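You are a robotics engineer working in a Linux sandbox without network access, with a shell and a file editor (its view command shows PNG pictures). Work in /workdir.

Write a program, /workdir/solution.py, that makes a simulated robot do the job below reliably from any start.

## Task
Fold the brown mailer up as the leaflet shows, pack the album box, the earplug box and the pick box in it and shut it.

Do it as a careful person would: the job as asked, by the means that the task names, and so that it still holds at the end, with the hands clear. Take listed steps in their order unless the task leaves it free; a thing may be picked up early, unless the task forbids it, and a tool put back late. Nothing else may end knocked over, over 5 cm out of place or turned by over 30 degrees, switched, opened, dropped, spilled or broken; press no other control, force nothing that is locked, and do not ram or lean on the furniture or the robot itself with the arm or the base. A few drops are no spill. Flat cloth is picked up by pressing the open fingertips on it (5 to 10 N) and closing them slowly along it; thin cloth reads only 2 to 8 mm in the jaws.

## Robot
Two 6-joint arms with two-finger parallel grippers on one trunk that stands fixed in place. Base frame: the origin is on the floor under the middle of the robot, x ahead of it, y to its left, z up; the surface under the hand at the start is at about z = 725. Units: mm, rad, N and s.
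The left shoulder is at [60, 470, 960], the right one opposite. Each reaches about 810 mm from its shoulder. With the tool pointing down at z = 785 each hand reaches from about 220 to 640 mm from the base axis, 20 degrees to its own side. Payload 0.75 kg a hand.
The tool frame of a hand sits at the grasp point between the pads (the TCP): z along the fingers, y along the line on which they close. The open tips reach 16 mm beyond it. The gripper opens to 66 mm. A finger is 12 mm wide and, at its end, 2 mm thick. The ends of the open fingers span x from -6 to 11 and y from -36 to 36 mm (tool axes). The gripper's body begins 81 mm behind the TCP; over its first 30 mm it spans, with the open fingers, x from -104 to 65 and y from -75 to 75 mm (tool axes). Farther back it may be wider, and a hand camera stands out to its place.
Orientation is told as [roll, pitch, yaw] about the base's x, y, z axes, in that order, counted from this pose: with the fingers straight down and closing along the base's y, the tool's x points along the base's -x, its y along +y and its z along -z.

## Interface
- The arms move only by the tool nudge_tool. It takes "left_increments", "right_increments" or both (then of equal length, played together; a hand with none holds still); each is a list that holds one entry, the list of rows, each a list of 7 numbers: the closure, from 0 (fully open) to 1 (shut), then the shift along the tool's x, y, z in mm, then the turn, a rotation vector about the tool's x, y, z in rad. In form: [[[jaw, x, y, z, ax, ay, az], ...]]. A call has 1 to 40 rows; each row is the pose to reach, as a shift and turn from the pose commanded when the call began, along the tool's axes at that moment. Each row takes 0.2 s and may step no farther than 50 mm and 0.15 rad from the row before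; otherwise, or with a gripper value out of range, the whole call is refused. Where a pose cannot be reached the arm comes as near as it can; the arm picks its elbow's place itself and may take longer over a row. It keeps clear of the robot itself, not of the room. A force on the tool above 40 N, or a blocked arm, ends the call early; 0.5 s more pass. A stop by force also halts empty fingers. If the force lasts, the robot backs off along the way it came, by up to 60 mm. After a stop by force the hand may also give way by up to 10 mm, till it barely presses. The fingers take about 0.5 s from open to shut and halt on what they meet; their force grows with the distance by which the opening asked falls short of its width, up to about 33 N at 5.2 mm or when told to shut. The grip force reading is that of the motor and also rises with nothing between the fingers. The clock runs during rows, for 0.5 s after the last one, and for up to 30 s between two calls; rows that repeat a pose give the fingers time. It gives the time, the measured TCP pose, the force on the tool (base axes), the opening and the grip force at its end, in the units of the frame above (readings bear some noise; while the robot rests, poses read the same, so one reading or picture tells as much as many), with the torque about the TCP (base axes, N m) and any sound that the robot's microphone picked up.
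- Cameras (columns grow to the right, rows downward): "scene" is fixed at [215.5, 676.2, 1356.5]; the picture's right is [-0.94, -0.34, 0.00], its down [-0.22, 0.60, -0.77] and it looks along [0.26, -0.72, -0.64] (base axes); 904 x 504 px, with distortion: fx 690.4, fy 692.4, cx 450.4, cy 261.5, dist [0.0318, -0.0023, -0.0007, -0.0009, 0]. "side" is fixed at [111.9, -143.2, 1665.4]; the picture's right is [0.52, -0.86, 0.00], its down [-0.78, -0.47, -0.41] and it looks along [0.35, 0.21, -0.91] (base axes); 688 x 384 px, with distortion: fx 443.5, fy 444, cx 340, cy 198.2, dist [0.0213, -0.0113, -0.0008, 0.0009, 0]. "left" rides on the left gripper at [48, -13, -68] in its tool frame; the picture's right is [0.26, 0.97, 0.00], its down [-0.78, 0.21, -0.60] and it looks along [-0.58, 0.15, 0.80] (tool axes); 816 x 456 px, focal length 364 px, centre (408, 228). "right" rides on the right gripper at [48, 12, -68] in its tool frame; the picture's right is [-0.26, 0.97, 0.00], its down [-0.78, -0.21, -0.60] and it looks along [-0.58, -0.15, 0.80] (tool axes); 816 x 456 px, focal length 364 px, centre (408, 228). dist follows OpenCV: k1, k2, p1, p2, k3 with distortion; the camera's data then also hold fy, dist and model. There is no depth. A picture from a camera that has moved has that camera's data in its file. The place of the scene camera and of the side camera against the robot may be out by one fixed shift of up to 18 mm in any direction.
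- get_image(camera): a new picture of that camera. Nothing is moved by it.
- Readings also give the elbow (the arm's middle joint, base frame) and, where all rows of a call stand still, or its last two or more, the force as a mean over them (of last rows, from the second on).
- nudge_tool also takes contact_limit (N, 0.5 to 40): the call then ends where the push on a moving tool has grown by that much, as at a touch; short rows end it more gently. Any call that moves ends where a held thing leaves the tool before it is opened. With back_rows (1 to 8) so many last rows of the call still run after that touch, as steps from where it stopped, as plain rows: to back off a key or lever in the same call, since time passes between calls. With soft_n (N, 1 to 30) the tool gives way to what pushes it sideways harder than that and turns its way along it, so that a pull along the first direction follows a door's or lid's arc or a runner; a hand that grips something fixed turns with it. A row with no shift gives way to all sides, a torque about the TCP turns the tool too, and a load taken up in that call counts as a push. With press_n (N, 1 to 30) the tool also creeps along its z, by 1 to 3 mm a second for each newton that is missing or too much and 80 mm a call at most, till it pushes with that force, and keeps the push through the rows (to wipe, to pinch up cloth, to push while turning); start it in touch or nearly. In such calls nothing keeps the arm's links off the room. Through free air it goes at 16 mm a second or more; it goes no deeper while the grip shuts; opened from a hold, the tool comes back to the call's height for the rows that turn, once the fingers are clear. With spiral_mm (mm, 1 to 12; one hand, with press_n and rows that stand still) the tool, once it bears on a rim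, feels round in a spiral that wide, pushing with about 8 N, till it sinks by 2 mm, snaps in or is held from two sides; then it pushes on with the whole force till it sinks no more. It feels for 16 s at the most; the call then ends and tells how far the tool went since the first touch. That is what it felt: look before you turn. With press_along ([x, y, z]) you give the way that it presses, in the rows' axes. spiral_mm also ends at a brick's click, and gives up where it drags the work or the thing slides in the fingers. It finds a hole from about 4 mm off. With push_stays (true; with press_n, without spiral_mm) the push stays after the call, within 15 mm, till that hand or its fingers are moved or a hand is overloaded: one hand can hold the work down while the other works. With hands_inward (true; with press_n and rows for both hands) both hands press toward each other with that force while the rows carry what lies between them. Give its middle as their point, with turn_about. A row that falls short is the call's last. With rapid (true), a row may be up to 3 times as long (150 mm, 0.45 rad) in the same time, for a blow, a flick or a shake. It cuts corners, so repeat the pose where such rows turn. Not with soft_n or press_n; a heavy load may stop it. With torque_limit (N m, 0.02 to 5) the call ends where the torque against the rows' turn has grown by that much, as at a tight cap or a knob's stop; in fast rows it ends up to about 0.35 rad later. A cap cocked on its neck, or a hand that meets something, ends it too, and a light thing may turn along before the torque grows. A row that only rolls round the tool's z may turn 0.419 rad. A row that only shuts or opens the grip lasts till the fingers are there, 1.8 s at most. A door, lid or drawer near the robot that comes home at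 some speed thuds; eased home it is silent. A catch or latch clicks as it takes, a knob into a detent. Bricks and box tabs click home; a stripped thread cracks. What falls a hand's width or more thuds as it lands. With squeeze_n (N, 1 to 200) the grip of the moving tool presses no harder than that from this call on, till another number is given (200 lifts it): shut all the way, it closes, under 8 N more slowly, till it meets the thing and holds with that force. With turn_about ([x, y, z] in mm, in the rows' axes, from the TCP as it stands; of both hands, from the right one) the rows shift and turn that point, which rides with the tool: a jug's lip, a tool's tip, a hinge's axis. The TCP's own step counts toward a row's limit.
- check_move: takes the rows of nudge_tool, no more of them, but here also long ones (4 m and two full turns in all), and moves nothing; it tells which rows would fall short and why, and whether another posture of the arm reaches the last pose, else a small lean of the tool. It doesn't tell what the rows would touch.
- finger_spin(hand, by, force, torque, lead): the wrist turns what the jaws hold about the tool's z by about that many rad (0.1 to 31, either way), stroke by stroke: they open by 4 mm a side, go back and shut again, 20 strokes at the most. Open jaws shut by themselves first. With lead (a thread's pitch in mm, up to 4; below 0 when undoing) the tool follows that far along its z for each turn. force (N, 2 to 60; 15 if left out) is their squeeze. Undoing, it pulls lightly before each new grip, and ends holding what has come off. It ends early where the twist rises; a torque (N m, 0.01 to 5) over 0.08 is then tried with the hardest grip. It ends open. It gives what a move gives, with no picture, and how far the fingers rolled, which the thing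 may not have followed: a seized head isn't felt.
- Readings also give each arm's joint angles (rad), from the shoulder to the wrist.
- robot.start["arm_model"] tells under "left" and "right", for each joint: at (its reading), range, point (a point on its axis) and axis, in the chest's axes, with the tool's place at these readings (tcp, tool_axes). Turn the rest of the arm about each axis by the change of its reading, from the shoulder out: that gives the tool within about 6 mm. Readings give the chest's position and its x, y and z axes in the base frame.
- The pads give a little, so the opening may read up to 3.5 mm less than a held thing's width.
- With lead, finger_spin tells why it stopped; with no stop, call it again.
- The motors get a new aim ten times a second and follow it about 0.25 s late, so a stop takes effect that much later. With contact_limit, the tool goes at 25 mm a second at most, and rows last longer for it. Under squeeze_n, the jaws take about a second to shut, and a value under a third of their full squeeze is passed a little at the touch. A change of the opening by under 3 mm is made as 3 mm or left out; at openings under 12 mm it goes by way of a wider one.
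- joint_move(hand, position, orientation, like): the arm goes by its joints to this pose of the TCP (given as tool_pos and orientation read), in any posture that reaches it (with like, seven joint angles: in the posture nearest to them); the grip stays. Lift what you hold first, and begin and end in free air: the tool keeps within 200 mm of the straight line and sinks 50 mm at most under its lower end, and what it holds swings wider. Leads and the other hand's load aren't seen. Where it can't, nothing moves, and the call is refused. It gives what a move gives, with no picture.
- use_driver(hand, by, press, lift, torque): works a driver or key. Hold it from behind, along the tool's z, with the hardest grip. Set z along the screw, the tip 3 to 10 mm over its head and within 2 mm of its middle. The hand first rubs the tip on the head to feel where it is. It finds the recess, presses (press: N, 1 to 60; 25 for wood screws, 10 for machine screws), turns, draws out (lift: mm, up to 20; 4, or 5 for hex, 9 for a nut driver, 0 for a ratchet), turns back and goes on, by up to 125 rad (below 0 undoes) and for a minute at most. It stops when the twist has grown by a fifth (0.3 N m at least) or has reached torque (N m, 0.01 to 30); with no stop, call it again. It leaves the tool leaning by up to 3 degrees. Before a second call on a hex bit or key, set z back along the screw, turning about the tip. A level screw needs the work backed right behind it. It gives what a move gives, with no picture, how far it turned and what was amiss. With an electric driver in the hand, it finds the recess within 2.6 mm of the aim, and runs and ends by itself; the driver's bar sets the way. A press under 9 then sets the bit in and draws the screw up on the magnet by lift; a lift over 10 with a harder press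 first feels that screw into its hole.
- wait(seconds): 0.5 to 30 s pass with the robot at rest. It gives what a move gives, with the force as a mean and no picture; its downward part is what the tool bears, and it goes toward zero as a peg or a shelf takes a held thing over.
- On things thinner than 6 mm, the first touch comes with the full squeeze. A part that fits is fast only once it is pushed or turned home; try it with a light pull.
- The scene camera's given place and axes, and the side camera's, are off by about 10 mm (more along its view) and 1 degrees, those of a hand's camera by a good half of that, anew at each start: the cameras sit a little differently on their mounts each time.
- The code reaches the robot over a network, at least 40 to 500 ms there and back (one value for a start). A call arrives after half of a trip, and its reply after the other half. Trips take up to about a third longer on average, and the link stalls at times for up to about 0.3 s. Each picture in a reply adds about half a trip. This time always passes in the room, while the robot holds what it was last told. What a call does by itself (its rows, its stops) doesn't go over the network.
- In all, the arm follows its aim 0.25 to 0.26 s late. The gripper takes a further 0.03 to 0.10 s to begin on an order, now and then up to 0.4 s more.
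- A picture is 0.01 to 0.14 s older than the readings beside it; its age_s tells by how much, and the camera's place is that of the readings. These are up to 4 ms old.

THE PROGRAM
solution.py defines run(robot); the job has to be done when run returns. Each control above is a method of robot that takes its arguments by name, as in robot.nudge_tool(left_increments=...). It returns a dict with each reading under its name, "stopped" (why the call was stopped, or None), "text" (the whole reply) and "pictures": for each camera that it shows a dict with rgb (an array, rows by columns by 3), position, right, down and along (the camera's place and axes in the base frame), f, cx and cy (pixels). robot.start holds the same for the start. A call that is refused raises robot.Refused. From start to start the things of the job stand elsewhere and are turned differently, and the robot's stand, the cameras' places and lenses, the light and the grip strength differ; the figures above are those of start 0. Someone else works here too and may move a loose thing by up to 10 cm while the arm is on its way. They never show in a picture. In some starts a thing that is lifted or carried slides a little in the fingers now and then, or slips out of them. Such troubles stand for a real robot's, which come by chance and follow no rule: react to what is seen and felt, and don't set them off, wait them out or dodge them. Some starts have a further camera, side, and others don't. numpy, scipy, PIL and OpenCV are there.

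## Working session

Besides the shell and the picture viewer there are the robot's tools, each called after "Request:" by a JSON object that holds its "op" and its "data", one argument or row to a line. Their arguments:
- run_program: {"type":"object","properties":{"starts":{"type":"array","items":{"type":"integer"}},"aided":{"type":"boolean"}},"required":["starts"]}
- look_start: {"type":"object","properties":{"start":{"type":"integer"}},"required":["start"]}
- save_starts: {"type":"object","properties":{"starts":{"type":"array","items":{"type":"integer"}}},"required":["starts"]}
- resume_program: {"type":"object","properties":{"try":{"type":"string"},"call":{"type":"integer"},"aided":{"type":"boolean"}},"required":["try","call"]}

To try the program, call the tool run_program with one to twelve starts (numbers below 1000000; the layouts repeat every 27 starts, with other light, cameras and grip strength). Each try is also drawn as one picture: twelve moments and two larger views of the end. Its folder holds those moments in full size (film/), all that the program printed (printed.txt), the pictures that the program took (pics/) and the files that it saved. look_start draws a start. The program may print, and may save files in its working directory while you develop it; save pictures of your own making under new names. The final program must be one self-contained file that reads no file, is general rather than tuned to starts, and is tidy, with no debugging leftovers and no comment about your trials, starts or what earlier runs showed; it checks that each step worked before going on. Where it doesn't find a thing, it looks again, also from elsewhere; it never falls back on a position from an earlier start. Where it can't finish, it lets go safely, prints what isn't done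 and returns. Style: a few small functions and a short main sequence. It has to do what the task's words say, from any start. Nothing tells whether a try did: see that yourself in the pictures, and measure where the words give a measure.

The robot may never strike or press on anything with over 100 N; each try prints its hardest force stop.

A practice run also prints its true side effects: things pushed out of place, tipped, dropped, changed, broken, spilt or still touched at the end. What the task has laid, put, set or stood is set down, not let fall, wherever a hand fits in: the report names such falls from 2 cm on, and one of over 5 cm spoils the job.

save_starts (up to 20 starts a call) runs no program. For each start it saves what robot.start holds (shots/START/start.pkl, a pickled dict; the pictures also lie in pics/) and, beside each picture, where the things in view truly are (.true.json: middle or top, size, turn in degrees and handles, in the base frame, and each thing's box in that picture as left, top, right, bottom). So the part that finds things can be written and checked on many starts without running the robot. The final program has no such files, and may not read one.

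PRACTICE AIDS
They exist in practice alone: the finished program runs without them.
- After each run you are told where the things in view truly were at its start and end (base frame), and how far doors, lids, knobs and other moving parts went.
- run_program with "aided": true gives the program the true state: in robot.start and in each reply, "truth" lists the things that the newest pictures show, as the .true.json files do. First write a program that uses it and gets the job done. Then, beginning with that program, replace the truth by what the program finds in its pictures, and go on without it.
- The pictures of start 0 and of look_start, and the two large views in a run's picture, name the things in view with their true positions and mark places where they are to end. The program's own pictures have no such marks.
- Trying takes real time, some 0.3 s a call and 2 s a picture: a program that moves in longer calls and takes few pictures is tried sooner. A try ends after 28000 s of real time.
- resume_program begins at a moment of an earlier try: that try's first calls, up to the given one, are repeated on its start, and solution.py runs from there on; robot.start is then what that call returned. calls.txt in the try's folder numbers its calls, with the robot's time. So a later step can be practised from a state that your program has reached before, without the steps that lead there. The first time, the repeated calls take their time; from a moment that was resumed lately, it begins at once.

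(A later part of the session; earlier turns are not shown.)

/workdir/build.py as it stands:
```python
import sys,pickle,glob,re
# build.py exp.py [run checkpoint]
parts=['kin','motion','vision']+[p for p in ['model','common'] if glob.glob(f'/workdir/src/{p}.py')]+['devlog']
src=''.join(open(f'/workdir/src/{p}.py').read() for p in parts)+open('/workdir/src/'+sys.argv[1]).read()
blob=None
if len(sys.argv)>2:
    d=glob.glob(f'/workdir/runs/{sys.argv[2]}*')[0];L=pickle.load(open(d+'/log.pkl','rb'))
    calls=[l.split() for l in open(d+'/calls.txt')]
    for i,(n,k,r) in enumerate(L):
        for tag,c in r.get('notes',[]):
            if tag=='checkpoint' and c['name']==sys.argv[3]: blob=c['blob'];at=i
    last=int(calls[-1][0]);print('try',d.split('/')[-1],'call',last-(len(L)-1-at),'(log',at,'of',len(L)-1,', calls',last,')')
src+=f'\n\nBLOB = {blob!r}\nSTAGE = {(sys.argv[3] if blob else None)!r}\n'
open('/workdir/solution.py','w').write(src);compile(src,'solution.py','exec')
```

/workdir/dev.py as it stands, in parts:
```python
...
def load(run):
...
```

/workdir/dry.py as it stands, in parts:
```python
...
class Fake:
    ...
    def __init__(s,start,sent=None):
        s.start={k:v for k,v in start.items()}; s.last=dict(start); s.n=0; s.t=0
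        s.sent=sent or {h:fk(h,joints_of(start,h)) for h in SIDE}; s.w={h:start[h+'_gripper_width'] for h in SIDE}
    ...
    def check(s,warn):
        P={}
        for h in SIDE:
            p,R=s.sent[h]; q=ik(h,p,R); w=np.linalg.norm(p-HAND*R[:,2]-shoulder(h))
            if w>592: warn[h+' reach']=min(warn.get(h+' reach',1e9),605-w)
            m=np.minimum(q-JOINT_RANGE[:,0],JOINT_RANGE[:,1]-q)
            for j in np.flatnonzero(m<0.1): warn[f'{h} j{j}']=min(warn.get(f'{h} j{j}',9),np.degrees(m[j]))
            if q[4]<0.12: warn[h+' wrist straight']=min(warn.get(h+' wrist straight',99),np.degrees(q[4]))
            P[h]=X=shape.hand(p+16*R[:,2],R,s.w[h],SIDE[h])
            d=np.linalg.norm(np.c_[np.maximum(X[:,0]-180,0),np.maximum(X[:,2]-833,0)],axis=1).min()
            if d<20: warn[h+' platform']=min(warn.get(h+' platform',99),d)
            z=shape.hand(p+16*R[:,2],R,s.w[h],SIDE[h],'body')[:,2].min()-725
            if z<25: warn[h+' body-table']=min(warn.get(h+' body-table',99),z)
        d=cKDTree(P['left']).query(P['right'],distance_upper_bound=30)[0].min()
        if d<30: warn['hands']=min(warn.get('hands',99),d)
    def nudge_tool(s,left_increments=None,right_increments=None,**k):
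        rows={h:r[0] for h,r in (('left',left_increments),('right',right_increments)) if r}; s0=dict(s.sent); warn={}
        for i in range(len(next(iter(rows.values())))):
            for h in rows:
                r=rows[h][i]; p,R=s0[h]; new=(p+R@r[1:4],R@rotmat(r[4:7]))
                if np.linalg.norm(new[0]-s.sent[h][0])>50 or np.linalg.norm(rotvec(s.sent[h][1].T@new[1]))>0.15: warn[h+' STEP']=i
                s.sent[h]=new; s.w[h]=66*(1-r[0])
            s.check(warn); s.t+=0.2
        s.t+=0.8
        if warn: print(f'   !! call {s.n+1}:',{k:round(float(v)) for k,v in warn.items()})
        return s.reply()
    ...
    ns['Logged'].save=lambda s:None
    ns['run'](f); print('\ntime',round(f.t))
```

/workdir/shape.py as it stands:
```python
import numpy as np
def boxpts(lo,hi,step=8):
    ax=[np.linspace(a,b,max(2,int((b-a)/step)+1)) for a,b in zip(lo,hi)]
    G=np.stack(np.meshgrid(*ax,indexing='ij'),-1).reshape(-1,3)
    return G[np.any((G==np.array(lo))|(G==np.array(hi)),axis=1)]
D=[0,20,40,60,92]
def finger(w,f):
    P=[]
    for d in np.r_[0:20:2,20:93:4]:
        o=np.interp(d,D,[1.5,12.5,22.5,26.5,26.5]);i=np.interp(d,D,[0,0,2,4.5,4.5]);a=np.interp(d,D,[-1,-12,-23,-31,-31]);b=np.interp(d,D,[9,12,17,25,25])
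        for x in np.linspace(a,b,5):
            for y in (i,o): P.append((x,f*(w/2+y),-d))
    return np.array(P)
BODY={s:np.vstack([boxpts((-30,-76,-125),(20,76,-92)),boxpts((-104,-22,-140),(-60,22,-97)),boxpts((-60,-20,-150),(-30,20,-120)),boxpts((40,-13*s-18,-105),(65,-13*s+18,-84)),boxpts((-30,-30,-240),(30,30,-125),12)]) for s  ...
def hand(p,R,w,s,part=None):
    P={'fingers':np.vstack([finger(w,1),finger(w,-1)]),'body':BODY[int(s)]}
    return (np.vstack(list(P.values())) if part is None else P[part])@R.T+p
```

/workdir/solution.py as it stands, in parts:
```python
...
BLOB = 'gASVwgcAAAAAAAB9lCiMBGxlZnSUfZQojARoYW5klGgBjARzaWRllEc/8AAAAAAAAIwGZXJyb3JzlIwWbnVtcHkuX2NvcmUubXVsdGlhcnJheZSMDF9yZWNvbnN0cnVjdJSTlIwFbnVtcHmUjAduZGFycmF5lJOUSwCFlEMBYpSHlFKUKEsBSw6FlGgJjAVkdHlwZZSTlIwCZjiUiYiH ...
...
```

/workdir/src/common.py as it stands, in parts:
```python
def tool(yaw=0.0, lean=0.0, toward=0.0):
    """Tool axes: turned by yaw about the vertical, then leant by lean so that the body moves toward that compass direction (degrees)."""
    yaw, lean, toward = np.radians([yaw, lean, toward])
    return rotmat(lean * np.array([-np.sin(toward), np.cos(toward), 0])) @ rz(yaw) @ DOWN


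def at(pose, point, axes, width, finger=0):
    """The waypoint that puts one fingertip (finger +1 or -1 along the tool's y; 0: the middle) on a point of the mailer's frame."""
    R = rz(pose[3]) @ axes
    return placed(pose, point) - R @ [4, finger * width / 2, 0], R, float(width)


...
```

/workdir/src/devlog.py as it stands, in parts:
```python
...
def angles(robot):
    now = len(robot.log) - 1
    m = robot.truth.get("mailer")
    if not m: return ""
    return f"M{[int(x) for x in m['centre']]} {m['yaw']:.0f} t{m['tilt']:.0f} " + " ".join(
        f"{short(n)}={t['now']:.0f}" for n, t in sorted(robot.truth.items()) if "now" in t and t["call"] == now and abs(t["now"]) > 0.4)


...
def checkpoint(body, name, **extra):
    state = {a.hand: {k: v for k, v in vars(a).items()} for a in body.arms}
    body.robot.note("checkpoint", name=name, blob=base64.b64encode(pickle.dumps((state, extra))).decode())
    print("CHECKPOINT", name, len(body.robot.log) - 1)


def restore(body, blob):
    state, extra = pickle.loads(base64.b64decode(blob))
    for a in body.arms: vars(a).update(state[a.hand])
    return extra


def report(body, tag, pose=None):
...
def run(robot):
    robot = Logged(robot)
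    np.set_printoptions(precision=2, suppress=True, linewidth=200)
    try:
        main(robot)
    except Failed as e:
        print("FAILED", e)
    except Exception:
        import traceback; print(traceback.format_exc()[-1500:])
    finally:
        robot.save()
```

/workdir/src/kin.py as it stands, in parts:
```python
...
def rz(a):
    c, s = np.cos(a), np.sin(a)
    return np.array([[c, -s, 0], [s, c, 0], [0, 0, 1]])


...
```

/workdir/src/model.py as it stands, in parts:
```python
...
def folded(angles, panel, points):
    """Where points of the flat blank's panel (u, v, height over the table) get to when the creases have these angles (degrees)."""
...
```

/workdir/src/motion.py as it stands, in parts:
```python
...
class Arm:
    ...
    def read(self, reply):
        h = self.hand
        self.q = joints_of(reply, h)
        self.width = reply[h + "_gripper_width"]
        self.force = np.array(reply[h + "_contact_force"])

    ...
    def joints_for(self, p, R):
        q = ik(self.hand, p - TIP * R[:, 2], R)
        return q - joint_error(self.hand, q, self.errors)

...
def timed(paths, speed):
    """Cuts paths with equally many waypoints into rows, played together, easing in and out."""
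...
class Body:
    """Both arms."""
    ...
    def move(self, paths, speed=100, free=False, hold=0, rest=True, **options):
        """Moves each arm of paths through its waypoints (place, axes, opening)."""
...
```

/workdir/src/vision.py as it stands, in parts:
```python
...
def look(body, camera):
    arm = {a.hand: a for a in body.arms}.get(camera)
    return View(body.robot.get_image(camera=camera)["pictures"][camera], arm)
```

View /workdir/pics/a.png

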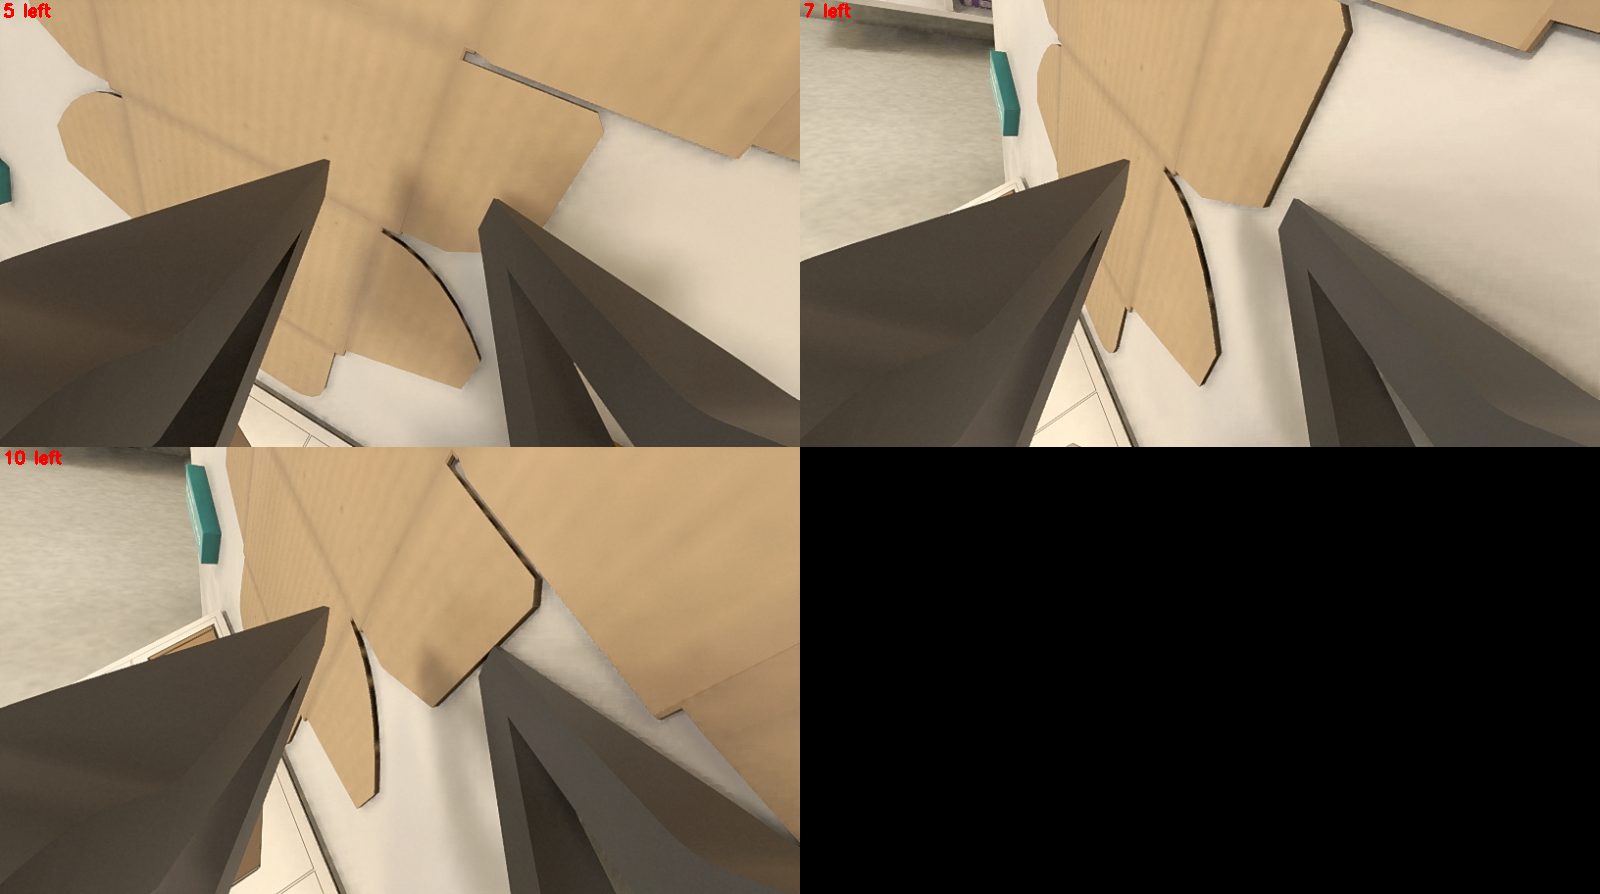

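Request:
{"op": "resume_program", "data": {
  "try": "005_start21",
  "call": 28,
  "aided": true
}}

```text
start 21: the program ran to its end; ended at 63 s after 0 calls; force stops 0; side effects: none; picture: runs/011_start21/film.png
truly, at the start (base frame, mm): brown mailer middle [347.0, 9.0, 726.0], turned -91.0 degrees; album box middle [275.0, 307.0, 733.0], turned 87.0 degrees; brown mailer inside top [351.0, 9.0, 728.0], turned -91.0 degrees; earplug box middle [574.0, -264.0, 733.0], turned 62.0 degrees; pick box middle [545.0, 206.0, 733.0], turned 86.0 degrees; brown mailer right outer wall middle [345.0, -110.0, 726.0], turned to -0.0 degrees (shut 90.0, open 0.0); brown mailer right wall top middle [344.0, -149.0, 726.0], turned to -0.0 degrees (shut 90.0, open 0.0); brown mailer right front ear middle [262.0, -90.0, 726.0], turned to -0.0 degrees (shut 90.0, open 0.0); brown mailer right back ear middle [428.0, -94.0, 726.0], turned to 0.0 degrees (shut 90.0, open 0.0); brown mailer right inner wall middle [343.0, -187.0, 726.0], turned to -0.0 degrees (shut 90.0, open 0.0); brown mailer front wall middle [263.0, 11.0, 726.0], turned to 0.0 degrees (shut 90.0, open 0.0); brown mailer back wall middle [432.0, 7.0, 726.0], turned to -0.0 degrees (shut 90.0, open 0.0); brown mailer right lid wing middle [511.0, -93.0, 726.0], turned to 0.0 degrees (shut 90.0, open 0.0); brown mailer left inner wall middle [352.0, 205.0, 726.0], turned to -0.0 degrees (shut 90.0, open 0.0); brown mailer lid middle [515.0, 5.0, 726.0], turned to -0.0 degrees (shut 90.0, open 0.0); brown mailer left wall top middle [351.0, 167.0, 726.0], turned to -0.0 degrees (shut 90.0, open 0.0)
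truly, at the end (base frame, mm): brown mailer middle [347.0, 9.0, 726.0], turned -91.0 degrees; album box middle [275.0, 307.0, 733.0], turned 87.0 degrees; brown mailer inside top [351.0, 9.0, 728.0], turned -91.0 degrees; earplug box middle [574.0, -264.0, 733.0], turned 62.0 degrees; pick box middle [545.0, 206.0, 733.0], turned 86.0 degrees; brown mailer left inner wall middle [352.0, 205.0, 726.0], turned to -0.0 degrees (shut 90.0, open 0.0); brown mailer right inner wall middle [343.0, -187.0, 726.0], turned to -0.0 degrees (shut 90.0, open 0.0); brown mailer left wall top middle [351.0, 167.0, 726.0], turned to -0.0 degrees (shut 90.0, open 0.0); brown mailer right wall top middle [344.0, -149.0, 726.0], turned to -0.0 degrees (shut 90.0, open 0.0); brown mailer left outer wall middle [350.0, 128.0, 726.0], turned to -0.0 degrees (shut 90.0, open 0.0); brown mailer right outer wall middle [345.0, -110.0, 726.0], turned to -0.0 degrees (shut 90.0, open 0.0); brown mailer left front ear middle [267.0, 112.0, 726.0], turned to -0.0 degrees (shut 90.0, open 0.0); brown mailer right front ear middle [262.0, -90.0, 726.0], turned to -0.0 degrees (shut 90.0, open 0.0); brown mailer left back ear middle [433.0, 109.0, 726.0], turned to 0.0 degrees (shut 90.0, open 0.0); brown mailer right back ear middle [428.0, -94.0, 726.0], turned to 0.0 degrees (shut 90.0, open 0.0); brown mailer right lid wing middle [511.0, -93.0, 726.0], turned to 0.0 degrees (shut 90.0, open 0.0)
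truly, parts that move: brown mailer right outer wall turns from 90 (shut) to 0 (open) degrees: -0 at the start, -0 to -0 on the way, -0 at the end; brown mailer right wall top turns from 90 (shut) to 0 (open) degrees: -0 at the start, -0 to -0 on the way, -0 at the end; brown mailer right front ear turns from 90 (shut) to 0 (open) degrees: -0 at the start, -0 to -0 on the way, -0 at the end; brown mailer right back ear turns from 90 (shut) to 0 (open) degrees: 0 at the start, 0 to 0 on the way, 0 at the end; brown mailer right inner wall turns from 90 (shut) to 0 (open) degrees: -0 at the start, -0 to -0 on the way, -0 at the end; brown mailer front wall turns from 90 (shut) to 0 (open) degrees: 0 at the start, 0 to 0 on the way, 0 at the end; brown mailer back wall turns from 90 (shut) to 0 (open) degrees: -0 at the start, -0 to -0 on the way, -0 at the end; brown mailer right lid wing turns from 90 (shut) to 0 (open) degrees: 0 at the start, 0 to 0 on the way, 0 at the end
ile "solution.py", line 541, in main
    body.move({R: [at(pose, (*hp, 60), hold, 0), at(pose, (*hp, 8), hold, 0)], L: [at(pose, (U, 131, 80), tool(0, 25, 90), W, 1)]}, 180, free=True)
    ~~~~~~~~~^^^^^^^^^^^^^^^^^^^^^^^^^^^^^^^^^^^^^^^^^^^^^^^^^^^^^^^^^^^^^^^^^^^^^^^^^^^^^^^^^^^^^^^^^^^^^^^^^^^^^^^^^^^^^^^^^^^^^^^^^^^^^^^^^^^^^^
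  File "solution.py", line 212, in move
    poses = timed([[arm.goal, *path] for arm, path in paths.items()], speed)
  File "solution.py", line 169, in timed
    spans = np.max([[max(np.linalg.norm(b[0] - a[0]), 270 * np.linalg.norm(rotvec(a[1].T @ b[1])), abs(b[2] - a[2]) / 2,
                         np.linalg.norm(b.push - a.push), 0.01)
                     for a, b in zip(path, path[1:])] for path in paths], axis=0)
    return _wrapreduction(a, np.maximum, 'max', axis, None, out,
                          keepdims=keepdims, initial=initial, where=where)
    return ufunc.reduce(obj, axis, dtype, out, **passkwargs)
           ~~~~~~~~~~~~^^^^^^^^^^^^^^^^^^^^^^^^^^^^^^^^^^^^^
ValueError: setting an array element with a sequence. The requested array has an inhomogeneous shape after 1 dimensions. The detected shape was (2,) + inhomogeneous part.
```

```bash
cd /workdir && python3 - <<'E'
s=open('src/motion.py').read()
s=s.replace("        poses = timed([[arm.goal, *path] for arm, path in paths.items()], speed)","        count = max(map(len, paths.values()))\n        poses = timed([[arm.goal, *path, *path[-1:] * (count - len(path))] for arm, path in paths.items()], speed)")
open('src/motion.py','w').write(s)
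s=open('src/devlog.py').read()
s=s.replace("print(traceback.format_exc()[-1500:])","print(traceback.format_exc().replace('^', '').replace('~', '')[-600:])")
open('src/devlog.py','w').write(s)
E
python3 build.py exp4.py 005 cal; python3 dry.py | cut -c1-150
```

```text
try 005_start21 call 28 (log 28 of 43 , calls 43 )
   !! call 2: {'right body-table': 21}
   !! call 3: {'right body-table': 24}
   !! call 4: {'right body-table': 24}
   !! call 5: {'right body-table': 24}
   !! call 6: {'right body-table': 24}
   !! call 7: {'right body-table': 24}
   !! call 8: {'right body-table': 24}
   !! call 9: {'right body-table': 24}
lean 25 N 6: [-1: 75.6,102.8,8.4 edge z 0.0 F0] [0: 78.9,101.1,15.7 edge z 0.0 F0] [4: 80.8,99.8,26.0 edge z 0.0 F0] [8: 80.5,100.0,28.5 edge z 0.0 F0
   !! call 10: {'right body-table': 24}
   !! call 11: {'left body-table': 18, 'right body-table': 24}
   !! call 12: {'right body-table': 24}
   !! call 13: {'right body-table': 24}
   !! call 14: {'right body-table': 24}
   !! call 15: {'right body-table': 24}
   !! call 16: {'right body-table': 24}
lean 50 N 6: [-1: 72.7,104.3,6.7 edge z 0.0 F0] [0: 75.5,102.6,14.4 edge z 0.0 F0] [4: 75.9,102.6,23.1 edge z 0.0 F0] [8: 75.7,102.8,25.5 edge z 0.0 F
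   !! call 17: {'right body-table': 24, 'left body-table': 9}
   !! call 18: {'left body-table': -1, 'right body-table': 24}
   !! call 19: {'left body-table': 8, 'right body-table': 24}
   !! call 20: {'left body-table': 18, 'right body-table': 24}
   !! call 21: {'left body-table': 21, 'right body-table': 24}
   !! call 22: {'left body-table': 24, 'right body-table': 24}
   !! call 23: {'left body-table': 19, 'right body-table': 24}
lean 60 N 3: [-1: 78.7,114.4,3.9 edge z 0.0 F0] [0: 81.8,112.7,12.2 edge z 0.0 F0] [4: 83.0,112.2,21.9 edge z 0.0 F0] [8: 82.9,112.2,24.6 edge z 0.0 F
   !! call 24: {'right body-table': 24}
   !! call 25: {'right body-table': 24}
   !! call 26: {'right body-table': 24}
   !! call 27: {'right body-table': 24}
   !! call 28: {'right body-table': 24}
   !! call 29: {'right body-table': 24}
   !! call 30: {'right body-table': 24}
lean 0 N 6: [-1: 74.8,101.8,6.3 edge z 0.0 F0] [0: 78.3,99.3,14.6 edge z 0.0 F0] [4: 80.5,97.3,26.9 edge z 0.0 F0] [8: 80.2,97.5,29.3 edge z 0.0 F0] [
   !! call 31: {'right body-table': 24}
   !! call 32: {'left body-table': 15, 'right body-table': 24}
   !! call 33: {'right body-table': 24}
   !! call 34: {'right body-table': 24}
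   !! call 35: {'right body-table': 24}
   !! call 36: {'right body-table': 24}
   !! call 37: {'right body-table': 24}
lean 50 N 3: [-1: 77.9,115.2,1.9 edge z 0.0 F0] [0: 81.4,113.0,10.7 edge z 0.0 F0] [4: 83.6,111.9,21.8 edge z 0.0 F0] [8: 83.4,111.9,24.6 edge z 0.0 F

time 70
```

```bash
cd /workdir && python3 - <<'E'
s=open('dry.py').read()
s=s.replace("if warn: print(f'   !! call {s.n+1}:',{k:round(float(v)) for k,v in warn.items()})","for k,v in warn.items(): s.warn.setdefault(k,[]).append((s.n+1,round(float(v))))")
s=s.replace("s.n=0; s.t=0","s.n=0; s.t=0; s.warn={}")
s=s.replace("if w>592","if w>585").replace("if z<25","if z<12")
s=s.replace("    ns['run'](f); print('\\ntime',round(f.t))","    ns['Arm'].aim=lambda s,q,*a:q\n    ns['run'](f); print('\\ntime',round(f.t),'calls',f.n)\n    for k,v in f.warn.items(): print('!!',k,' '.join(f'{a}:{b}' for a,b in v)[:200])")
open('dry.py','w').write(s)
E
python3 dry.py | cut -c1-150
```

```text
lean 25 N 6: [-1: 85.0,124.7,0.5 edge z 0.0 F0] [0: 85.0,124.7,0.5 edge z 0.0 F0] [4: 85.0,124.7,3.6 edge z 0.0 F0] [8: 85.0,124.4,6.7 edge z 0.0 F0] 
lean 50 N 6: [-1: 85.0,124.7,0.5 edge z 0.0 F0] [0: 85.0,124.7,0.5 edge z 0.0 F0] [4: 85.0,124.7,3.6 edge z 0.0 F0] [8: 85.0,124.4,6.7 edge z 0.0 F0] 
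lean 60 N 3: [-1: 85.0,124.7,0.5 edge z 0.0 F0] [0: 85.0,124.7,0.5 edge z 0.0 F0] [4: 85.0,124.7,3.6 edge z 0.0 F0] [8: 85.0,124.4,6.7 edge z 0.0 F0] 
lean 0 N 6: [-1: 85.0,124.7,0.5 edge z 0.0 F0] [0: 85.0,124.7,0.5 edge z 0.0 F0] [4: 85.0,124.7,3.6 edge z 0.0 F0] [8: 85.0,124.4,6.7 edge z 0.0 F0] [
lean 50 N 3: [-1: 85.0,124.7,0.5 edge z 0.0 F0] [0: 85.0,124.7,0.5 edge z 0.0 F0] [4: 85.0,124.7,3.6 edge z 0.0 F0] [8: 85.0,124.4,6.7 edge z 0.0 F0] 

time 70 calls 37
!! left body-table 17:6 18:0 19:1 20:2 21:5 22:9 23:10
```

Request:
{"op": "resume_program", "data": {
  "try": "005_start21",
  "call": 28,
  "aided": true
}}

```text
start 21: the program ran to its end; ended at 130 s after 37 calls; force stops 0; side effects: mailer back is still touched; picture: runs/012_start21/film.png
truly, at the start (base frame, mm): brown mailer middle [347.0, 9.0, 726.0], turned -91.0 degrees; album box middle [275.0, 307.0, 733.0], turned 87.0 degrees; brown mailer inside top [351.0, 9.0, 728.0], turned -91.0 degrees; earplug box middle [574.0, -264.0, 733.0], turned 62.0 degrees; pick box middle [545.0, 206.0, 733.0], turned 86.0 degrees; brown mailer right outer wall middle [345.0, -110.0, 726.0], turned to -0.0 degrees (shut 90.0, open 0.0); brown mailer right wall top middle [344.0, -149.0, 726.0], turned to -0.0 degrees (shut 90.0, open 0.0); brown mailer right front ear middle [262.0, -90.0, 726.0], turned to -0.0 degrees (shut 90.0, open 0.0); brown mailer right back ear middle [428.0, -94.0, 726.0], turned to 0.0 degrees (shut 90.0, open 0.0); brown mailer right inner wall middle [343.0, -187.0, 726.0], turned to -0.0 degrees (shut 90.0, open 0.0); brown mailer front wall middle [263.0, 11.0, 726.0], turned to 0.0 degrees (shut 90.0, open 0.0); brown mailer back wall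 middle [432.0, 7.0, 726.0], turned to -0.0 degrees (shut 90.0, open 0.0); brown mailer right lid wing middle [511.0, -93.0, 726.0], turned to 0.0 degrees (shut 90.0, open 0.0); brown mailer left inner wall middle [352.0, 205.0, 726.0], turned to -0.0 degrees (shut 90.0, open 0.0); brown mailer lid middle [515.0, 5.0, 726.0], turned to -0.0 degrees (shut 90.0, open 0.0); brown mailer left wall top middle [351.0, 167.0, 726.0], turned to -0.0 degrees (shut 90.0, open 0.0)
truly, at the end (base frame, mm): brown mailer middle [347.0, 9.0, 727.0], turned -91.0 degrees; album box middle [275.0, 307.0, 733.0], turned 87.0 degrees; brown mailer inside top [351.0, 9.0, 728.0], turned -91.0 degrees; earplug box middle [574.0, -264.0, 733.0], turned 62.0 degrees; pick box middle [545.0, 206.0, 733.0], turned 86.0 degrees; brown mailer left back ear middle [433.0, 109.0, 727.0], turned to 0.1 degrees (shut 90.0, open 0.0); brown mailer right back ear middle [428.0, -94.0, 727.0], turned to 0.2 degrees (shut 90.0, open 0.0); brown mailer back wall middle [432.0, 7.0, 726.0], turned to 0.0 degrees (shut 90.0, open 0.0); brown mailer left outer wall middle [350.0, 128.0, 727.0], turned to -0.0 degrees (shut 90.0, open 0.0); brown mailer left lid wing middle [516.0, 103.0, 727.0], turned to 0.1 degrees (shut 90.0, open 0.0); brown mailer right lid wing middle [511.0, -93.0, 727.0], turned to 0.1 degrees (shut 90.0, open 0.0); brown mailer left wall top middle [351.0, 167.0, 727.0], turned to -0.0 degrees (shut 90.0, open 0.0); brown mailer lid middle [515.0, 5.0, 726.0], turned to 0.1 degrees (shut 90.0, open 0.0); brown mailer right outer wall middle [345.0, -110.0, 727.0], turned to 0.0 degrees (shut 90.0, open 0.0); brown mailer left inner wall middle [352.0, 205.0, 727.0], turned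 to -0.0 degrees (shut 90.0, open 0.0); brown mailer right wall top middle [344.0, -149.0, 727.0], turned to -0.0 degrees (shut 90.0, open 0.0)
truly, parts that move: brown mailer right outer wall turns from 90 (shut) to 0 (open) degrees: -0 at the start, -0 to -0 on the way, 0 at the end; brown mailer right wall top turns from 90 (shut) to 0 (open) degrees: -0 at the start, -0 to -0 on the way, -0 at the end; brown mailer right front ear turns from 90 (shut) to 0 (open) degrees: -0 at the start, -0 to -0 on the way, -0 at the end; brown mailer right back ear turns from 90 (shut) to 0 (open) degrees: 0 at the start, 0 to 0.2 on the way, 0.2 at the end; brown mailer right inner wall turns from 90 (shut) to 0 (open) degrees: -0 at the start, -0 to -0 on the way, -0 at the end; brown mailer front wall turns from 90 (shut) to 0 (open) degrees: 0 at the start, 0 to 0 on the way, 0 at the end; brown mailer back wall turns from 90 (shut) to 0 (open) degrees: -0 at the start, -0 to -0 on the way, 0 at the end; brown mailer right lid wing turns from 90 (shut) to 0 (open) degrees: 0 at the start, 0 to 0.1 on the way, 0.1 at the end
lean 25 N 6: [-1: 85.3,125.4,0.8 edge z 0.0 F9] [0: 85.4,125.6,0.8 edge z 0.0 F8] [4: 84.8,125.3,1.4 edge z 1.0 F4] [8: 84.7,125.5,4.2 edge z 3.7 F4] [12: 85.0,125.3,6.5 edge z 6.1 F4] [12: 85.8,124.7,7.7 edge z 6.3 F5] M347,9,-1 Lbe=8
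lean 50 N 6: [-1: 87.3,126.1,1.5 edge z 0.2 F11] [0: 86.4,126.3,1.2 edge z 0.2 F9] [4: 82.0,126.4,1.7 edge z 0.4 F6] [8: 81.7,125.6,5.0 edge z 2.3 F5] [12: 81.5,125.9,6.6 edge z 4.1 F5] [12: 81.7,125.7,6.7 edge z 4.4 F9] M347,9,-1 Lbe=6
lean 60 N 3: [-1: 87.1,126.7,2.4 edge z 0.0 F5] [0: 86.8,127.0,2.0 edge z 0.1 F4] [4: 84.0,126.1,2.9 edge z 0.4 F2] [8: 84.2,126.0,5.5 edge z 2.7 F4] [12: 84.5,125.8,9.0 edge z 5.8 F2] [12: 84.5,125.8,8.9 edge z 6.0 F5] M347,9,-1 Lbe=8
lean 0 N 6: [-1: 77.6,110.0,2.2 edge z -0.0 F2] [0: 72.8,104.5,2.2 edge z 0.0 F-1] [4: 71.4,104.5,5.4 edge z 0.0 F-0] [8: 71.1,104.8,7.0 edge z 0.0 F-1] [12: 73.1,102.8,12.1 edge z 0.0 F-1] [12: 74.2,101.8,13.1 edge z 0.0 F-3] M347,9,-1 
lean 50 N 3: [-1: 86.4,126.7,1.3 edge z 0.1 F7] [0: 85.5,125.8,1.5 edge z 0.1 F6] [4: 83.2,126.2,1.5 edge z 0.1 F3] [8: 77.4,116.4,7.6 edge z 0.1 F-2] [12: 78.1,116.1,10.6 edge z 0.1 F-3] [12: 78.1,114.7,11.2 edge z 0.1 F-1] M347,9,-1
```

```bash
cd /workdir && python3 - <<'E'
s=open('src/motion.py').read()
s=s.replace('''        at, way, out = self.joints_for(*self.goal[:2]) if self.goal.push.any() else self.q.copy(), np.zeros(6), []
''','''        at, way = (self.joints_for(*self.goal[:2]), self.way) if self.goal.push.any() else (self.q.copy(), np.zeros(6))
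        out = []
''')
open('src/motion.py','w').write(s)
E
cat > src/exp4.py <<'E'


def tip(arm, pose, finger):
    p, R = arm.pose()
    return rz(pose[3]).T @ (p + R @ [4, finger * arm.width / 2, 0] - pose[:3])


def press(body, arm, pose, point, axes, width, push):
    body.move({arm: [at(pose, (*point, 25), axes, width), at(pose, (*point, 8), axes, width)]}, 150, free=True)
    body.move({arm: [at(pose, (*point, 3), axes, width), at(pose, (*point, 3), axes, width, push=push)]}, 40)


def release(body, arm):
    body.move({arm: [arm.goal._replace(push=np.zeros(3)), arm.goal._replace(p=arm.goal.p + [0, 0, 25], push=np.zeros(3))]}, 120)


def main(robot):
    body = Body(robot); L, R = body.arms
    pose = restore(body, BLOB)["pose"]
    W = 40; old = None
    for flap, name, U, V, r, hp in [(("back ear", 1), "Lbe", 85, 124.7, 44.7, (85, -45)), (("inner", 1), "Lin", 22, 229.9, 72, (15, -45))]:
        press(body, R, pose, hp, tool(-30, 25, -120), 66, (0, 5, -25))
        for lean, N, top in ((25, 10, 12), (12, 10, 12), (25, 14, 12), (25, 10, 55)):
            pose, old = follow(robot, pose, old)
            T = tool(0, lean, 90)
            body.move({L: [at(pose, (U, V + 8, 40), T, W, 1), at(pose, (U, V + 6, 6), T, W, 1)]}, 150, free=True)
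            def edge(a, f, down=0):
                d = np.radians(a)
                return at(pose, (U, V - r + r * np.cos(d) + np.sin(d), 1.4 + r * np.sin(d) - np.cos(d)), T, W, 1, (0, -f * np.cos(d), -f * np.sin(d) - down))
            body.move({L: [at(pose, (U, V + 5, 0), T, W, 1), at(pose, (U, V + 5, 0), T, W, 1, (0, 0, -3)), edge(0, 0, 3), edge(0, N, 3)]}, 30, rest=False)
            o = f"{name} lean {lean} N {N}:"
            for path in ([], [edge(a, N) for a in (4, 8, 12)], [edge(a, N * (1 - a / 150)) for a in (20, 30, 40, 55)])[:3 if top > 20 else 2]:
                if path: body.move({L: path}, 20, rest=False)
                a, b = np.radians([hinge(robot, name), hinge(robot, "Ltop") * (name == "Lin")])
                o += f" {tip(L, pose, 1).round(1)} edge {(44.7 * np.sin(a) if r < 50 else 68.9 * np.sin(a + b) + 6.6 * np.sin(b)):.1f} F{L.force[1]:.0f};"
            print(o, angles(robot))
            g = L.goal._replace(push=np.zeros(3))
            body.move({L: [g, g._replace(p=g.p + [0, 12, 12])]}, 80)
        report(body, "free", pose, [L])
        release(body, R)
    checkpoint(body, "lifted", pose=pose)
E
python3 build.py exp4.py 005 cal; python3 dry.py | tail -4 | cut -c1-150
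```

```text
try 005_start21 call 28 (log 28 of 43 , calls 43 )
Lin lean 25 N 14: [ 22.  229.9   0.4] edge 0.0 F0; [ 22.  228.5  15.4] edge 0.0 F0; 
Lin lean 25 N 10: [ 22.  229.9   0.4] edge 0.0 F0; [ 22.  228.5  15.4] edge 0.0 F0; [ 22.  200.   59.8] edge 0.0 F0; 

time 99 calls 40
```

Request:
{"op": "resume_program", "data": {
  "try": "005_start21",
  "call": 28,
  "aided": true
}}

```text
start 21: the program ran to its end; ended at 70 s after 2 calls; force stops 1, the hardest at 45 N; side effects: mailer back is still touched; picture: runs/013_start21/film.png
truly, at the start (base frame, mm): brown mailer middle [347.0, 9.0, 726.0], turned -91.0 degrees; album box middle [275.0, 307.0, 733.0], turned 87.0 degrees; brown mailer inside top [351.0, 9.0, 728.0], turned -91.0 degrees; earplug box middle [574.0, -264.0, 733.0], turned 62.0 degrees; pick box middle [545.0, 206.0, 733.0], turned 86.0 degrees; brown mailer right outer wall middle [345.0, -110.0, 726.0], turned to -0.0 degrees (shut 90.0, open 0.0); brown mailer right wall top middle [344.0, -149.0, 726.0], turned to -0.0 degrees (shut 90.0, open 0.0); brown mailer right front ear middle [262.0, -90.0, 726.0], turned to -0.0 degrees (shut 90.0, open 0.0); brown mailer right back ear middle [428.0, -94.0, 726.0], turned to 0.0 degrees (shut 90.0, open 0.0); brown mailer right inner wall middle [343.0, -187.0, 726.0], turned to -0.0 degrees (shut 90.0, open 0.0); brown mailer front wall middle [263.0, 11.0, 726.0], turned to 0.0 degrees (shut 90.0, open 0.0); brown mailer back wall middle [432.0, 7.0, 726.0], turned to -0.0 degrees (shut 90.0, open 0.0); brown mailer right lid wing middle [511.0, -93.0, 726.0], turned to 0.0 degrees (shut 90.0, open 0.0); brown mailer left inner wall middle [352.0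, 205.0, 726.0], turned to -0.0 degrees (shut 90.0, open 0.0); brown mailer lid middle [515.0, 5.0, 726.0], turned to -0.0 degrees (shut 90.0, open 0.0); brown mailer left wall top middle [351.0, 167.0, 726.0], turned to -0.0 degrees (shut 90.0, open 0.0)
truly, at the end (base frame, mm): brown mailer middle [351.0, 13.0, 727.0], turned -91.0 degrees; album box middle [275.0, 307.0, 733.0], turned 87.0 degrees; brown mailer inside top [355.0, 13.0, 728.0], turned -91.0 degrees; earplug box middle [574.0, -264.0, 733.0], turned 62.0 degrees; pick box middle [545.0, 206.0, 733.0], turned 86.0 degrees; brown mailer right back ear middle [432.0, -90.0, 727.0], turned to 0.4 degrees (shut 90.0, open 0.0); brown mailer back wall middle [436.0, 12.0, 726.0], turned to 0.1 degrees (shut 90.0, open 0.0); brown mailer right lid wing middle [515.0, -88.0, 727.0], turned to 0.2 degrees (shut 90.0, open 0.0); brown mailer lid middle [518.0, 10.0, 727.0], turned to 0.0 degrees (shut 90.0, open 0.0); brown mailer right outer wall middle [349.0, -106.0, 727.0], turned to 0.2 degrees (shut 90.0, open 0.0); brown mailer right wall top middle [348.0, -144.0, 727.0], turned to -0.0 degrees (shut 90.0, open 0.0); brown mailer left back ear middle [436.0, 113.0, 727.0], turned to 0.0 degrees (shut 90.0, open 0.0); brown mailer right inner wall middle [347.0, -182.0, 727.0], turned to -0.0 degrees (shut 90.0, open 0.0); brown mailer tuck flap middle [598.0, 9.0, 727.0], turned to -0.0 degrees (shut 90.0, open 0.0); brown mailer left lid wing middle [519.0, 108.0, 727.0], turned to 0.0 degrees (shut 90.0, open 0.0); brown mailer right front ear middle [266.0, -87.0, 727.0], turned to 0.0 degrees (shut 90.0, open 0.0)
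truly, parts that move: brown mailer right outer wall turns from 90 (shut) to 0 (open) degrees: -0 at the start, -0 to 0.2 on the way, 0.2 at the end; brown mailer right wall top turns from 90 (shut) to 0 (open) degrees: -0 at the start, -0 to -0 on the way, -0 at the end; brown mailer right front ear turns from 90 (shut) to 0 (open) degrees: -0 at the start, -0 to -0 on the way, 0 at the end; brown mailer right back ear turns from 90 (shut) to 0 (open) degrees: 0 at the start, 0 to 0.4 on the way, 0.4 at the end; brown mailer right inner wall turns from 90 (shut) to 0 (open) degrees: -0 at the start, -0 to -0 on the way, -0 at the end; brown mailer front wall turns from 90 (shut) to 0 (open) degrees: 0 at the start, 0 to 0 on the way, 0 at the end; brown mailer back wall turns from 90 (shut) to 0 (open) degrees: -0 at the start, -0 to 0.1 on the way, 0.1 at the end; brown mailer right lid wing turns from 90 (shut) to 0 (open) degrees: 0 at the start, 0 to 0.2 on the way, 0.2 at the end
FAILED a move ended early: stopped in row 6 (right hand): the force on the tool passed its limit at 45 N (the readings are from after the stop); the commanded pose is now the measured one
```

```bash
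cd /workdir && python3 - <<'E'
from dev import *
for run in ('012','013'):
    L=load(run)
    for i in (1,2): print(run,i,L[i][2]['right_contact_force'],L[i][2]['right_tool_pos'],L[i][2]['right_ft_torque'])
print(np.array(L[2][1]['right_increments'][0]))
E
sed -i 's/(0, 5, -25))/(0, 4, -17))/; s/(25, 14, 12)/(25, 13, 12)/' src/exp4.py
python3 - <<'E'
s=open('/workdir/src/exp4.py').read()
s=s.replace("        for lean, N, top","        print(R.force, tip(R, pose, 1), tip(R, pose, -1))\n        for lean, N, top").replace("tool(-30, 25, -120)","tool(-30, 30, -120)")
open('/workdir/src/exp4.py','w').write(s)
E
python3 build.py exp4.py 005 cal; python3 dry.py | tail -2 | cut -c1-150
```

```text
012 1 [-0.1, -1.9, 0.8] [432.5, -47.5, 749.6] [-0.04, 0.07, 0.01]
012 2 [0.0, -3.5, 21.7] [432.1, -47.3, 744.5] [0.25, -0.08, -0.06]
013 1 [-3.0, -5.0, 8.6] [436.1, -41.9, 760.0] [-0.29, 0.24, 0.05]
013 2 [-1.2, -1.3, 2.9] [436.4, -41.8, 760.3] [-0.06, 0.07, -0.01]
[[  0.    -2.65 -11.81   8.1    0.02   0.     0.01]
 [  0.     2.01 -19.99  13.98   0.04   0.01   0.  ]
 [  0.     9.42 -32.5   21.62   0.07   0.02  -0.  ]
 [  0.    16.26 -44.41  28.39   0.1    0.03  -0.01]
 [  0.    18.96 -49.23  30.99   0.11   0.03  -0.01]
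 [  0.    20.76 -52.45  32.69   0.12   0.03  -0.02]
 [  0.    20.76 -52.45  32.69   0.12   0.03  -0.02]
 [  0.    21.32 -47.34  29.87   0.11   0.03  -0.02]]
try 005_start21 call 28 (log 28 of 43 , calls 43 )
time 98 calls 40
!! right wrist straight 22:7 23:7 24:7 25:7 26:7 27:7 28:7 29:7 30:7 31:7 32:7 33:7 34:7 35:7 36:7 37:7 38:7 39:7 40:7
```

```bash
cd /workdir && sed -i 's/tool(-30, 30, -120), 66/tool(90, 22, -90), 50/' src/exp4.py && python3 build.py exp4.py 005 cal; python3 dry.py | tail -3 | cut -c1-150
```

```text
try 005_start21 call 28 (log 28 of 43 , calls 43 )
Lin lean 25 N 10: [ 22.  229.9   0.4] edge 0.0 F0; [ 22.  228.5  15.4] edge 0.0 F0; [ 22.  200.   59.8] edge 0.0 F0; 

time 97 calls 40
```

Request:
{"op": "resume_program", "data": {
  "try": "005_start21",
  "call": 28,
  "aided": true
}}

```text
start 21: the program ran to its end; ended at 157 s after 40 calls; force stops 0; side effects: none; picture: runs/014_start21/film.png
truly, at the start (base frame, mm): brown mailer middle [347.0, 9.0, 726.0], turned -91.0 degrees; album box middle [275.0, 307.0, 733.0], turned 87.0 degrees; brown mailer inside top [351.0, 9.0, 728.0], turned -91.0 degrees; earplug box middle [574.0, -264.0, 733.0], turned 62.0 degrees; pick box middle [545.0, 206.0, 733.0], turned 86.0 degrees; brown mailer right outer wall middle [345.0, -110.0, 726.0], turned to -0.0 degrees (shut 90.0, open 0.0); brown mailer right wall top middle [344.0, -149.0, 726.0], turned to -0.0 degrees (shut 90.0, open 0.0); brown mailer right front ear middle [262.0, -90.0, 726.0], turned to -0.0 degrees (shut 90.0, open 0.0); brown mailer right back ear middle [428.0, -94.0, 726.0], turned to 0.0 degrees (shut 90.0, open 0.0); brown mailer right inner wall middle [343.0, -187.0, 726.0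], turned to -0.0 degrees (shut 90.0, open 0.0); brown mailer front wall middle [263.0, 11.0, 726.0], turned to 0.0 degrees (shut 90.0, open 0.0); brown mailer back wall middle [432.0, 7.0, 726.0], turned to -0.0 degrees (shut 90.0, open 0.0); brown mailer right lid wing middle [511.0, -93.0, 726.0], turned to 0.0 degrees (shut 90.0, open 0.0); brown mailer left inner wall middle [352.0, 205.0, 726.0], turned to -0.0 degrees (shut 90.0, open 0.0); brown mailer lid middle [515.0, 5.0, 726.0], turned to -0.0 degrees (shut 90.0, open 0.0); brown mailer left wall top middle [351.0, 167.0, 726.0], turned to -0.0 degrees (shut 90.0, open 0.0)
truly, at the end (base frame, mm): brown mailer middle [344.0, 6.0, 726.0], turned -89.0 degrees; album box middle [275.0, 307.0, 733.0], turned 87.0 degrees; brown mailer inside top [348.0, 6.0, 728.0], turned -89.0 degrees; earplug box middle [574.0, -264.0, 733.0], turned 62.0 degrees; pick box middle [545.0, 206.0, 733.0], turned 86.0 degrees; brown mailer right outer wall middle [346.0, -113.0, 727.0], turned to 0.0 degrees (shut 90.0, open 0.0); brown mailer left inner wall middle [339.0, 201.0, 733.0], turned to -0.5 degrees (shut 90.0, open 0.0); brown mailer back wall middle [428.0, 8.0, 727.0], turned to 0.0 degrees (shut 90.0, open 0.0); brown mailer right back ear middle [429.0, -94.0, 727.0], turned to 0.2 degrees (shut 90.0, open 0.0); brown mailer left wall top middle [340.0, 163.0, 730.0], turned to 1.8 degrees (shut 90.0, open 0.0); brown mailer front wall middle [260.0, 4.0, 727.0], turned to 0.3 degrees (shut 90.0, open 0.0); brown mailer right front ear middle [263.0, -98.0, 727.0], turned to 0.1 degrees (shut 90.0, open 0.0); brown mailer right wall top middle [347.0, -152.0, 727.0], turned to -0.0 degrees (shut 90.0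, open 0.0); brown mailer left outer wall middle [341.0, 125.0, 728.0], turned to 2.9 degrees (shut 90.0, open 0.0); brown mailer left back ear middle [425.0, 107.0, 735.0], turned to 23.0 degrees (shut 90.0, open 0.0); brown mailer right inner wall middle [348.0, -190.0, 727.0], turned to -0.0 degrees (shut 90.0, open 0.0)
truly, parts that move: brown mailer right outer wall turns from 90 (shut) to 0 (open) degrees: -0 at the start, -0 to -0 on the way, 0 at the end; brown mailer right wall top turns from 90 (shut) to 0 (open) degrees: -0 at the start, -0 to -0 on the way, -0 at the end; brown mailer right front ear turns from 90 (shut) to 0 (open) degrees: -0 at the start, -0 to 0.1 on the way, 0.1 at the end; brown mailer right back ear turns from 90 (shut) to 0 (open) degrees: 0 at the start, 0 to 0.2 on the way, 0.2 at the end; brown mailer right inner wall turns from 90 (shut) to 0 (open) degrees: -0 at the start, -0 to -0 on the way, -0 at the end; brown mailer front wall turns from 90 (shut) to 0 (open) degrees: 0 at the start, 0 to 0.3 on the way, 0.3 at the end; brown mailer back wall turns from 90 (shut) to 0 (open) degrees: -0 at the start, -0 to -0 on the way, 0 at the end; brown mailer right lid wing turns from 90 (shut) to 0 (open) degrees: 0 at the start, 0 to 0.1 on the way, 0.1 at the end
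[-1.3 -4.9 18.8] [ 59.48 -42.91   4.75] [109.58 -42.78   4.85]
Lbe lean 25 N 10: [ 85.4 126.5   0.6] edge -0.0 F17; [ 84.9 125.6   6.8] edge 6.0 F13; M347,9,-1 Lbe=8
Lbe lean 12 N 10: [ 86.2 127.1   0.1] edge -0.0 F14; [ 85.5 126.4   5.5] edge 5.9 F12; M347,9,-1 Lbe=8
Lbe lean 25 N 13: [ 85.5 126.6   0.9] edge -0.0 F22; [ 84.1 126.    4.8] edge 4.1 F16; M347,8,-1 Lbe=5
Lbe lean 25 N 10: [ 84.9 127.4   0.4] edge -0.0 F18; [ 84.6 127.4   4.5] edge 3.9 F13; [ 85.4 109.8  37.6] edge 35.7 F8; M347,8,-1 Lbe=53
19 free: l(85,118,49.8) e(0,0,0) | M347,8,-1 Lbe=23
[ 0.6 -4.6 20.3] [-10.19 -44.48   4.5 ] [ 39.91 -44.4    4.56]
Lin lean 25 N 10: [ 21.2 232.1  -0.2] edge -0.0 F18; [ 21.8 231.1  14.2] edge 14.0 F10; M347,8,-1 Lbe=23 Lin=6 Ltop=5
Lin lean 12 N 10: [ 21.4 232.2  -0.6] edge 0.9 F15; [ 21.  230.5  13.6] edge 15.2 F14; M347,7,-1 Lbe=23 Lin=6 Ltop=6
Lin lean 25 N 13: [ 20.4 232.7   0.2] edge 1.0 F20; [  2.6 206.1  16.8] edge 20.5 F1; M345,6,1 Lbe=23 Lin=8 Lout=11 Ltop=8
Lin lean 25 N 10: [ 20.4 232.4  -0.4] edge 1.3 F17; [ 14.5 220.3  16.5] edge 24.0 F4; [ 15.1 199.3  55.5] edge 37.7 F4; M344,6,1 Lbe=23 Lin=14 Lout=15 Ltop=17
39 free: l(21,212,71.8) e(-1,1,-0) | M344,6,1 Lbe=23 Lin=-0 Lout=3 Ltop=2
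CHECKPOINT lifted 40
```

```bash
cd /workdir && python3 - <<'E'
s=open('src/exp4.py').read()
head=s[:s.index("def main")]
open('src/exp5.py','w').write(head+'''def main(robot):
    body = Body(robot); L, R = body.arms
    pose = restore(body, BLOB)["pose"]
    pose = pose + [0, -1, 0, 0.0]
    W = 40
    press(body, R, pose, (-15, -62), tool(90, 25, -90), 40, (0, 0, -10))
    T2 = tool(0, 52, 90)
    body.move({L: [at(pose, (100, 145, 60), T2, W, 1), at(pose, (100, 140, 4), T2, W, 1)]}, 120, free=True); report(body, f"off", pose, [L])
    body.move({L: [at(pose, (100, 110, 1), T2, W, 1), at(pose, (100, 90, 0), T2, W, 1, (0, 0, -2))]}, 40); report(body, f"under", pose, [L])
    body.move({L: [at(pose, (100, 82, 0), T2, W, 1, (0, 0, -2))]}, 30); report(body, f"wedge", pose, [L])
    look(body, "left")
    body.move({L: [at(pose, (100, 72, 2), T2, W, 1)]}, 30); report(body, f"wedge", pose, [L])
    look(body, "left")
    def wall(a):
        return at(pose, folded({"back": a}, "back", (100, 72, -1)), tool(-min(a, 90), 55, 90), W, 1)
    now = 0
    for a in (15, 30, 10, 60, 20, 90, 45, 90, 110, 65, 125, 75, 140, 80):
        if a == 110:
            release(body, R); press(body, R, pose, (0, -142), tool(90, 30, -90), 50, (0, 0, -10))
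            checkpoint(body, "ninety", pose=pose)
        body.move({L: [wall(x) for x in np.linspace(now, a, 6)[1:]]}, 70); report(body, f"wall {a}", pose, [L]); now = a
        if a in (60, 45, 125, 80): look(body, "scene")
    checkpoint(body, "up", pose=pose)
''')
E
python3 build.py exp5.py 014 lifted; python3 dry.py | tail -3 | cut -c1-150
```

```text
try 014_start21 call 68 (log 40 of 40 , calls 68 )

time 77 calls 23
!! left body-table 7:11
```

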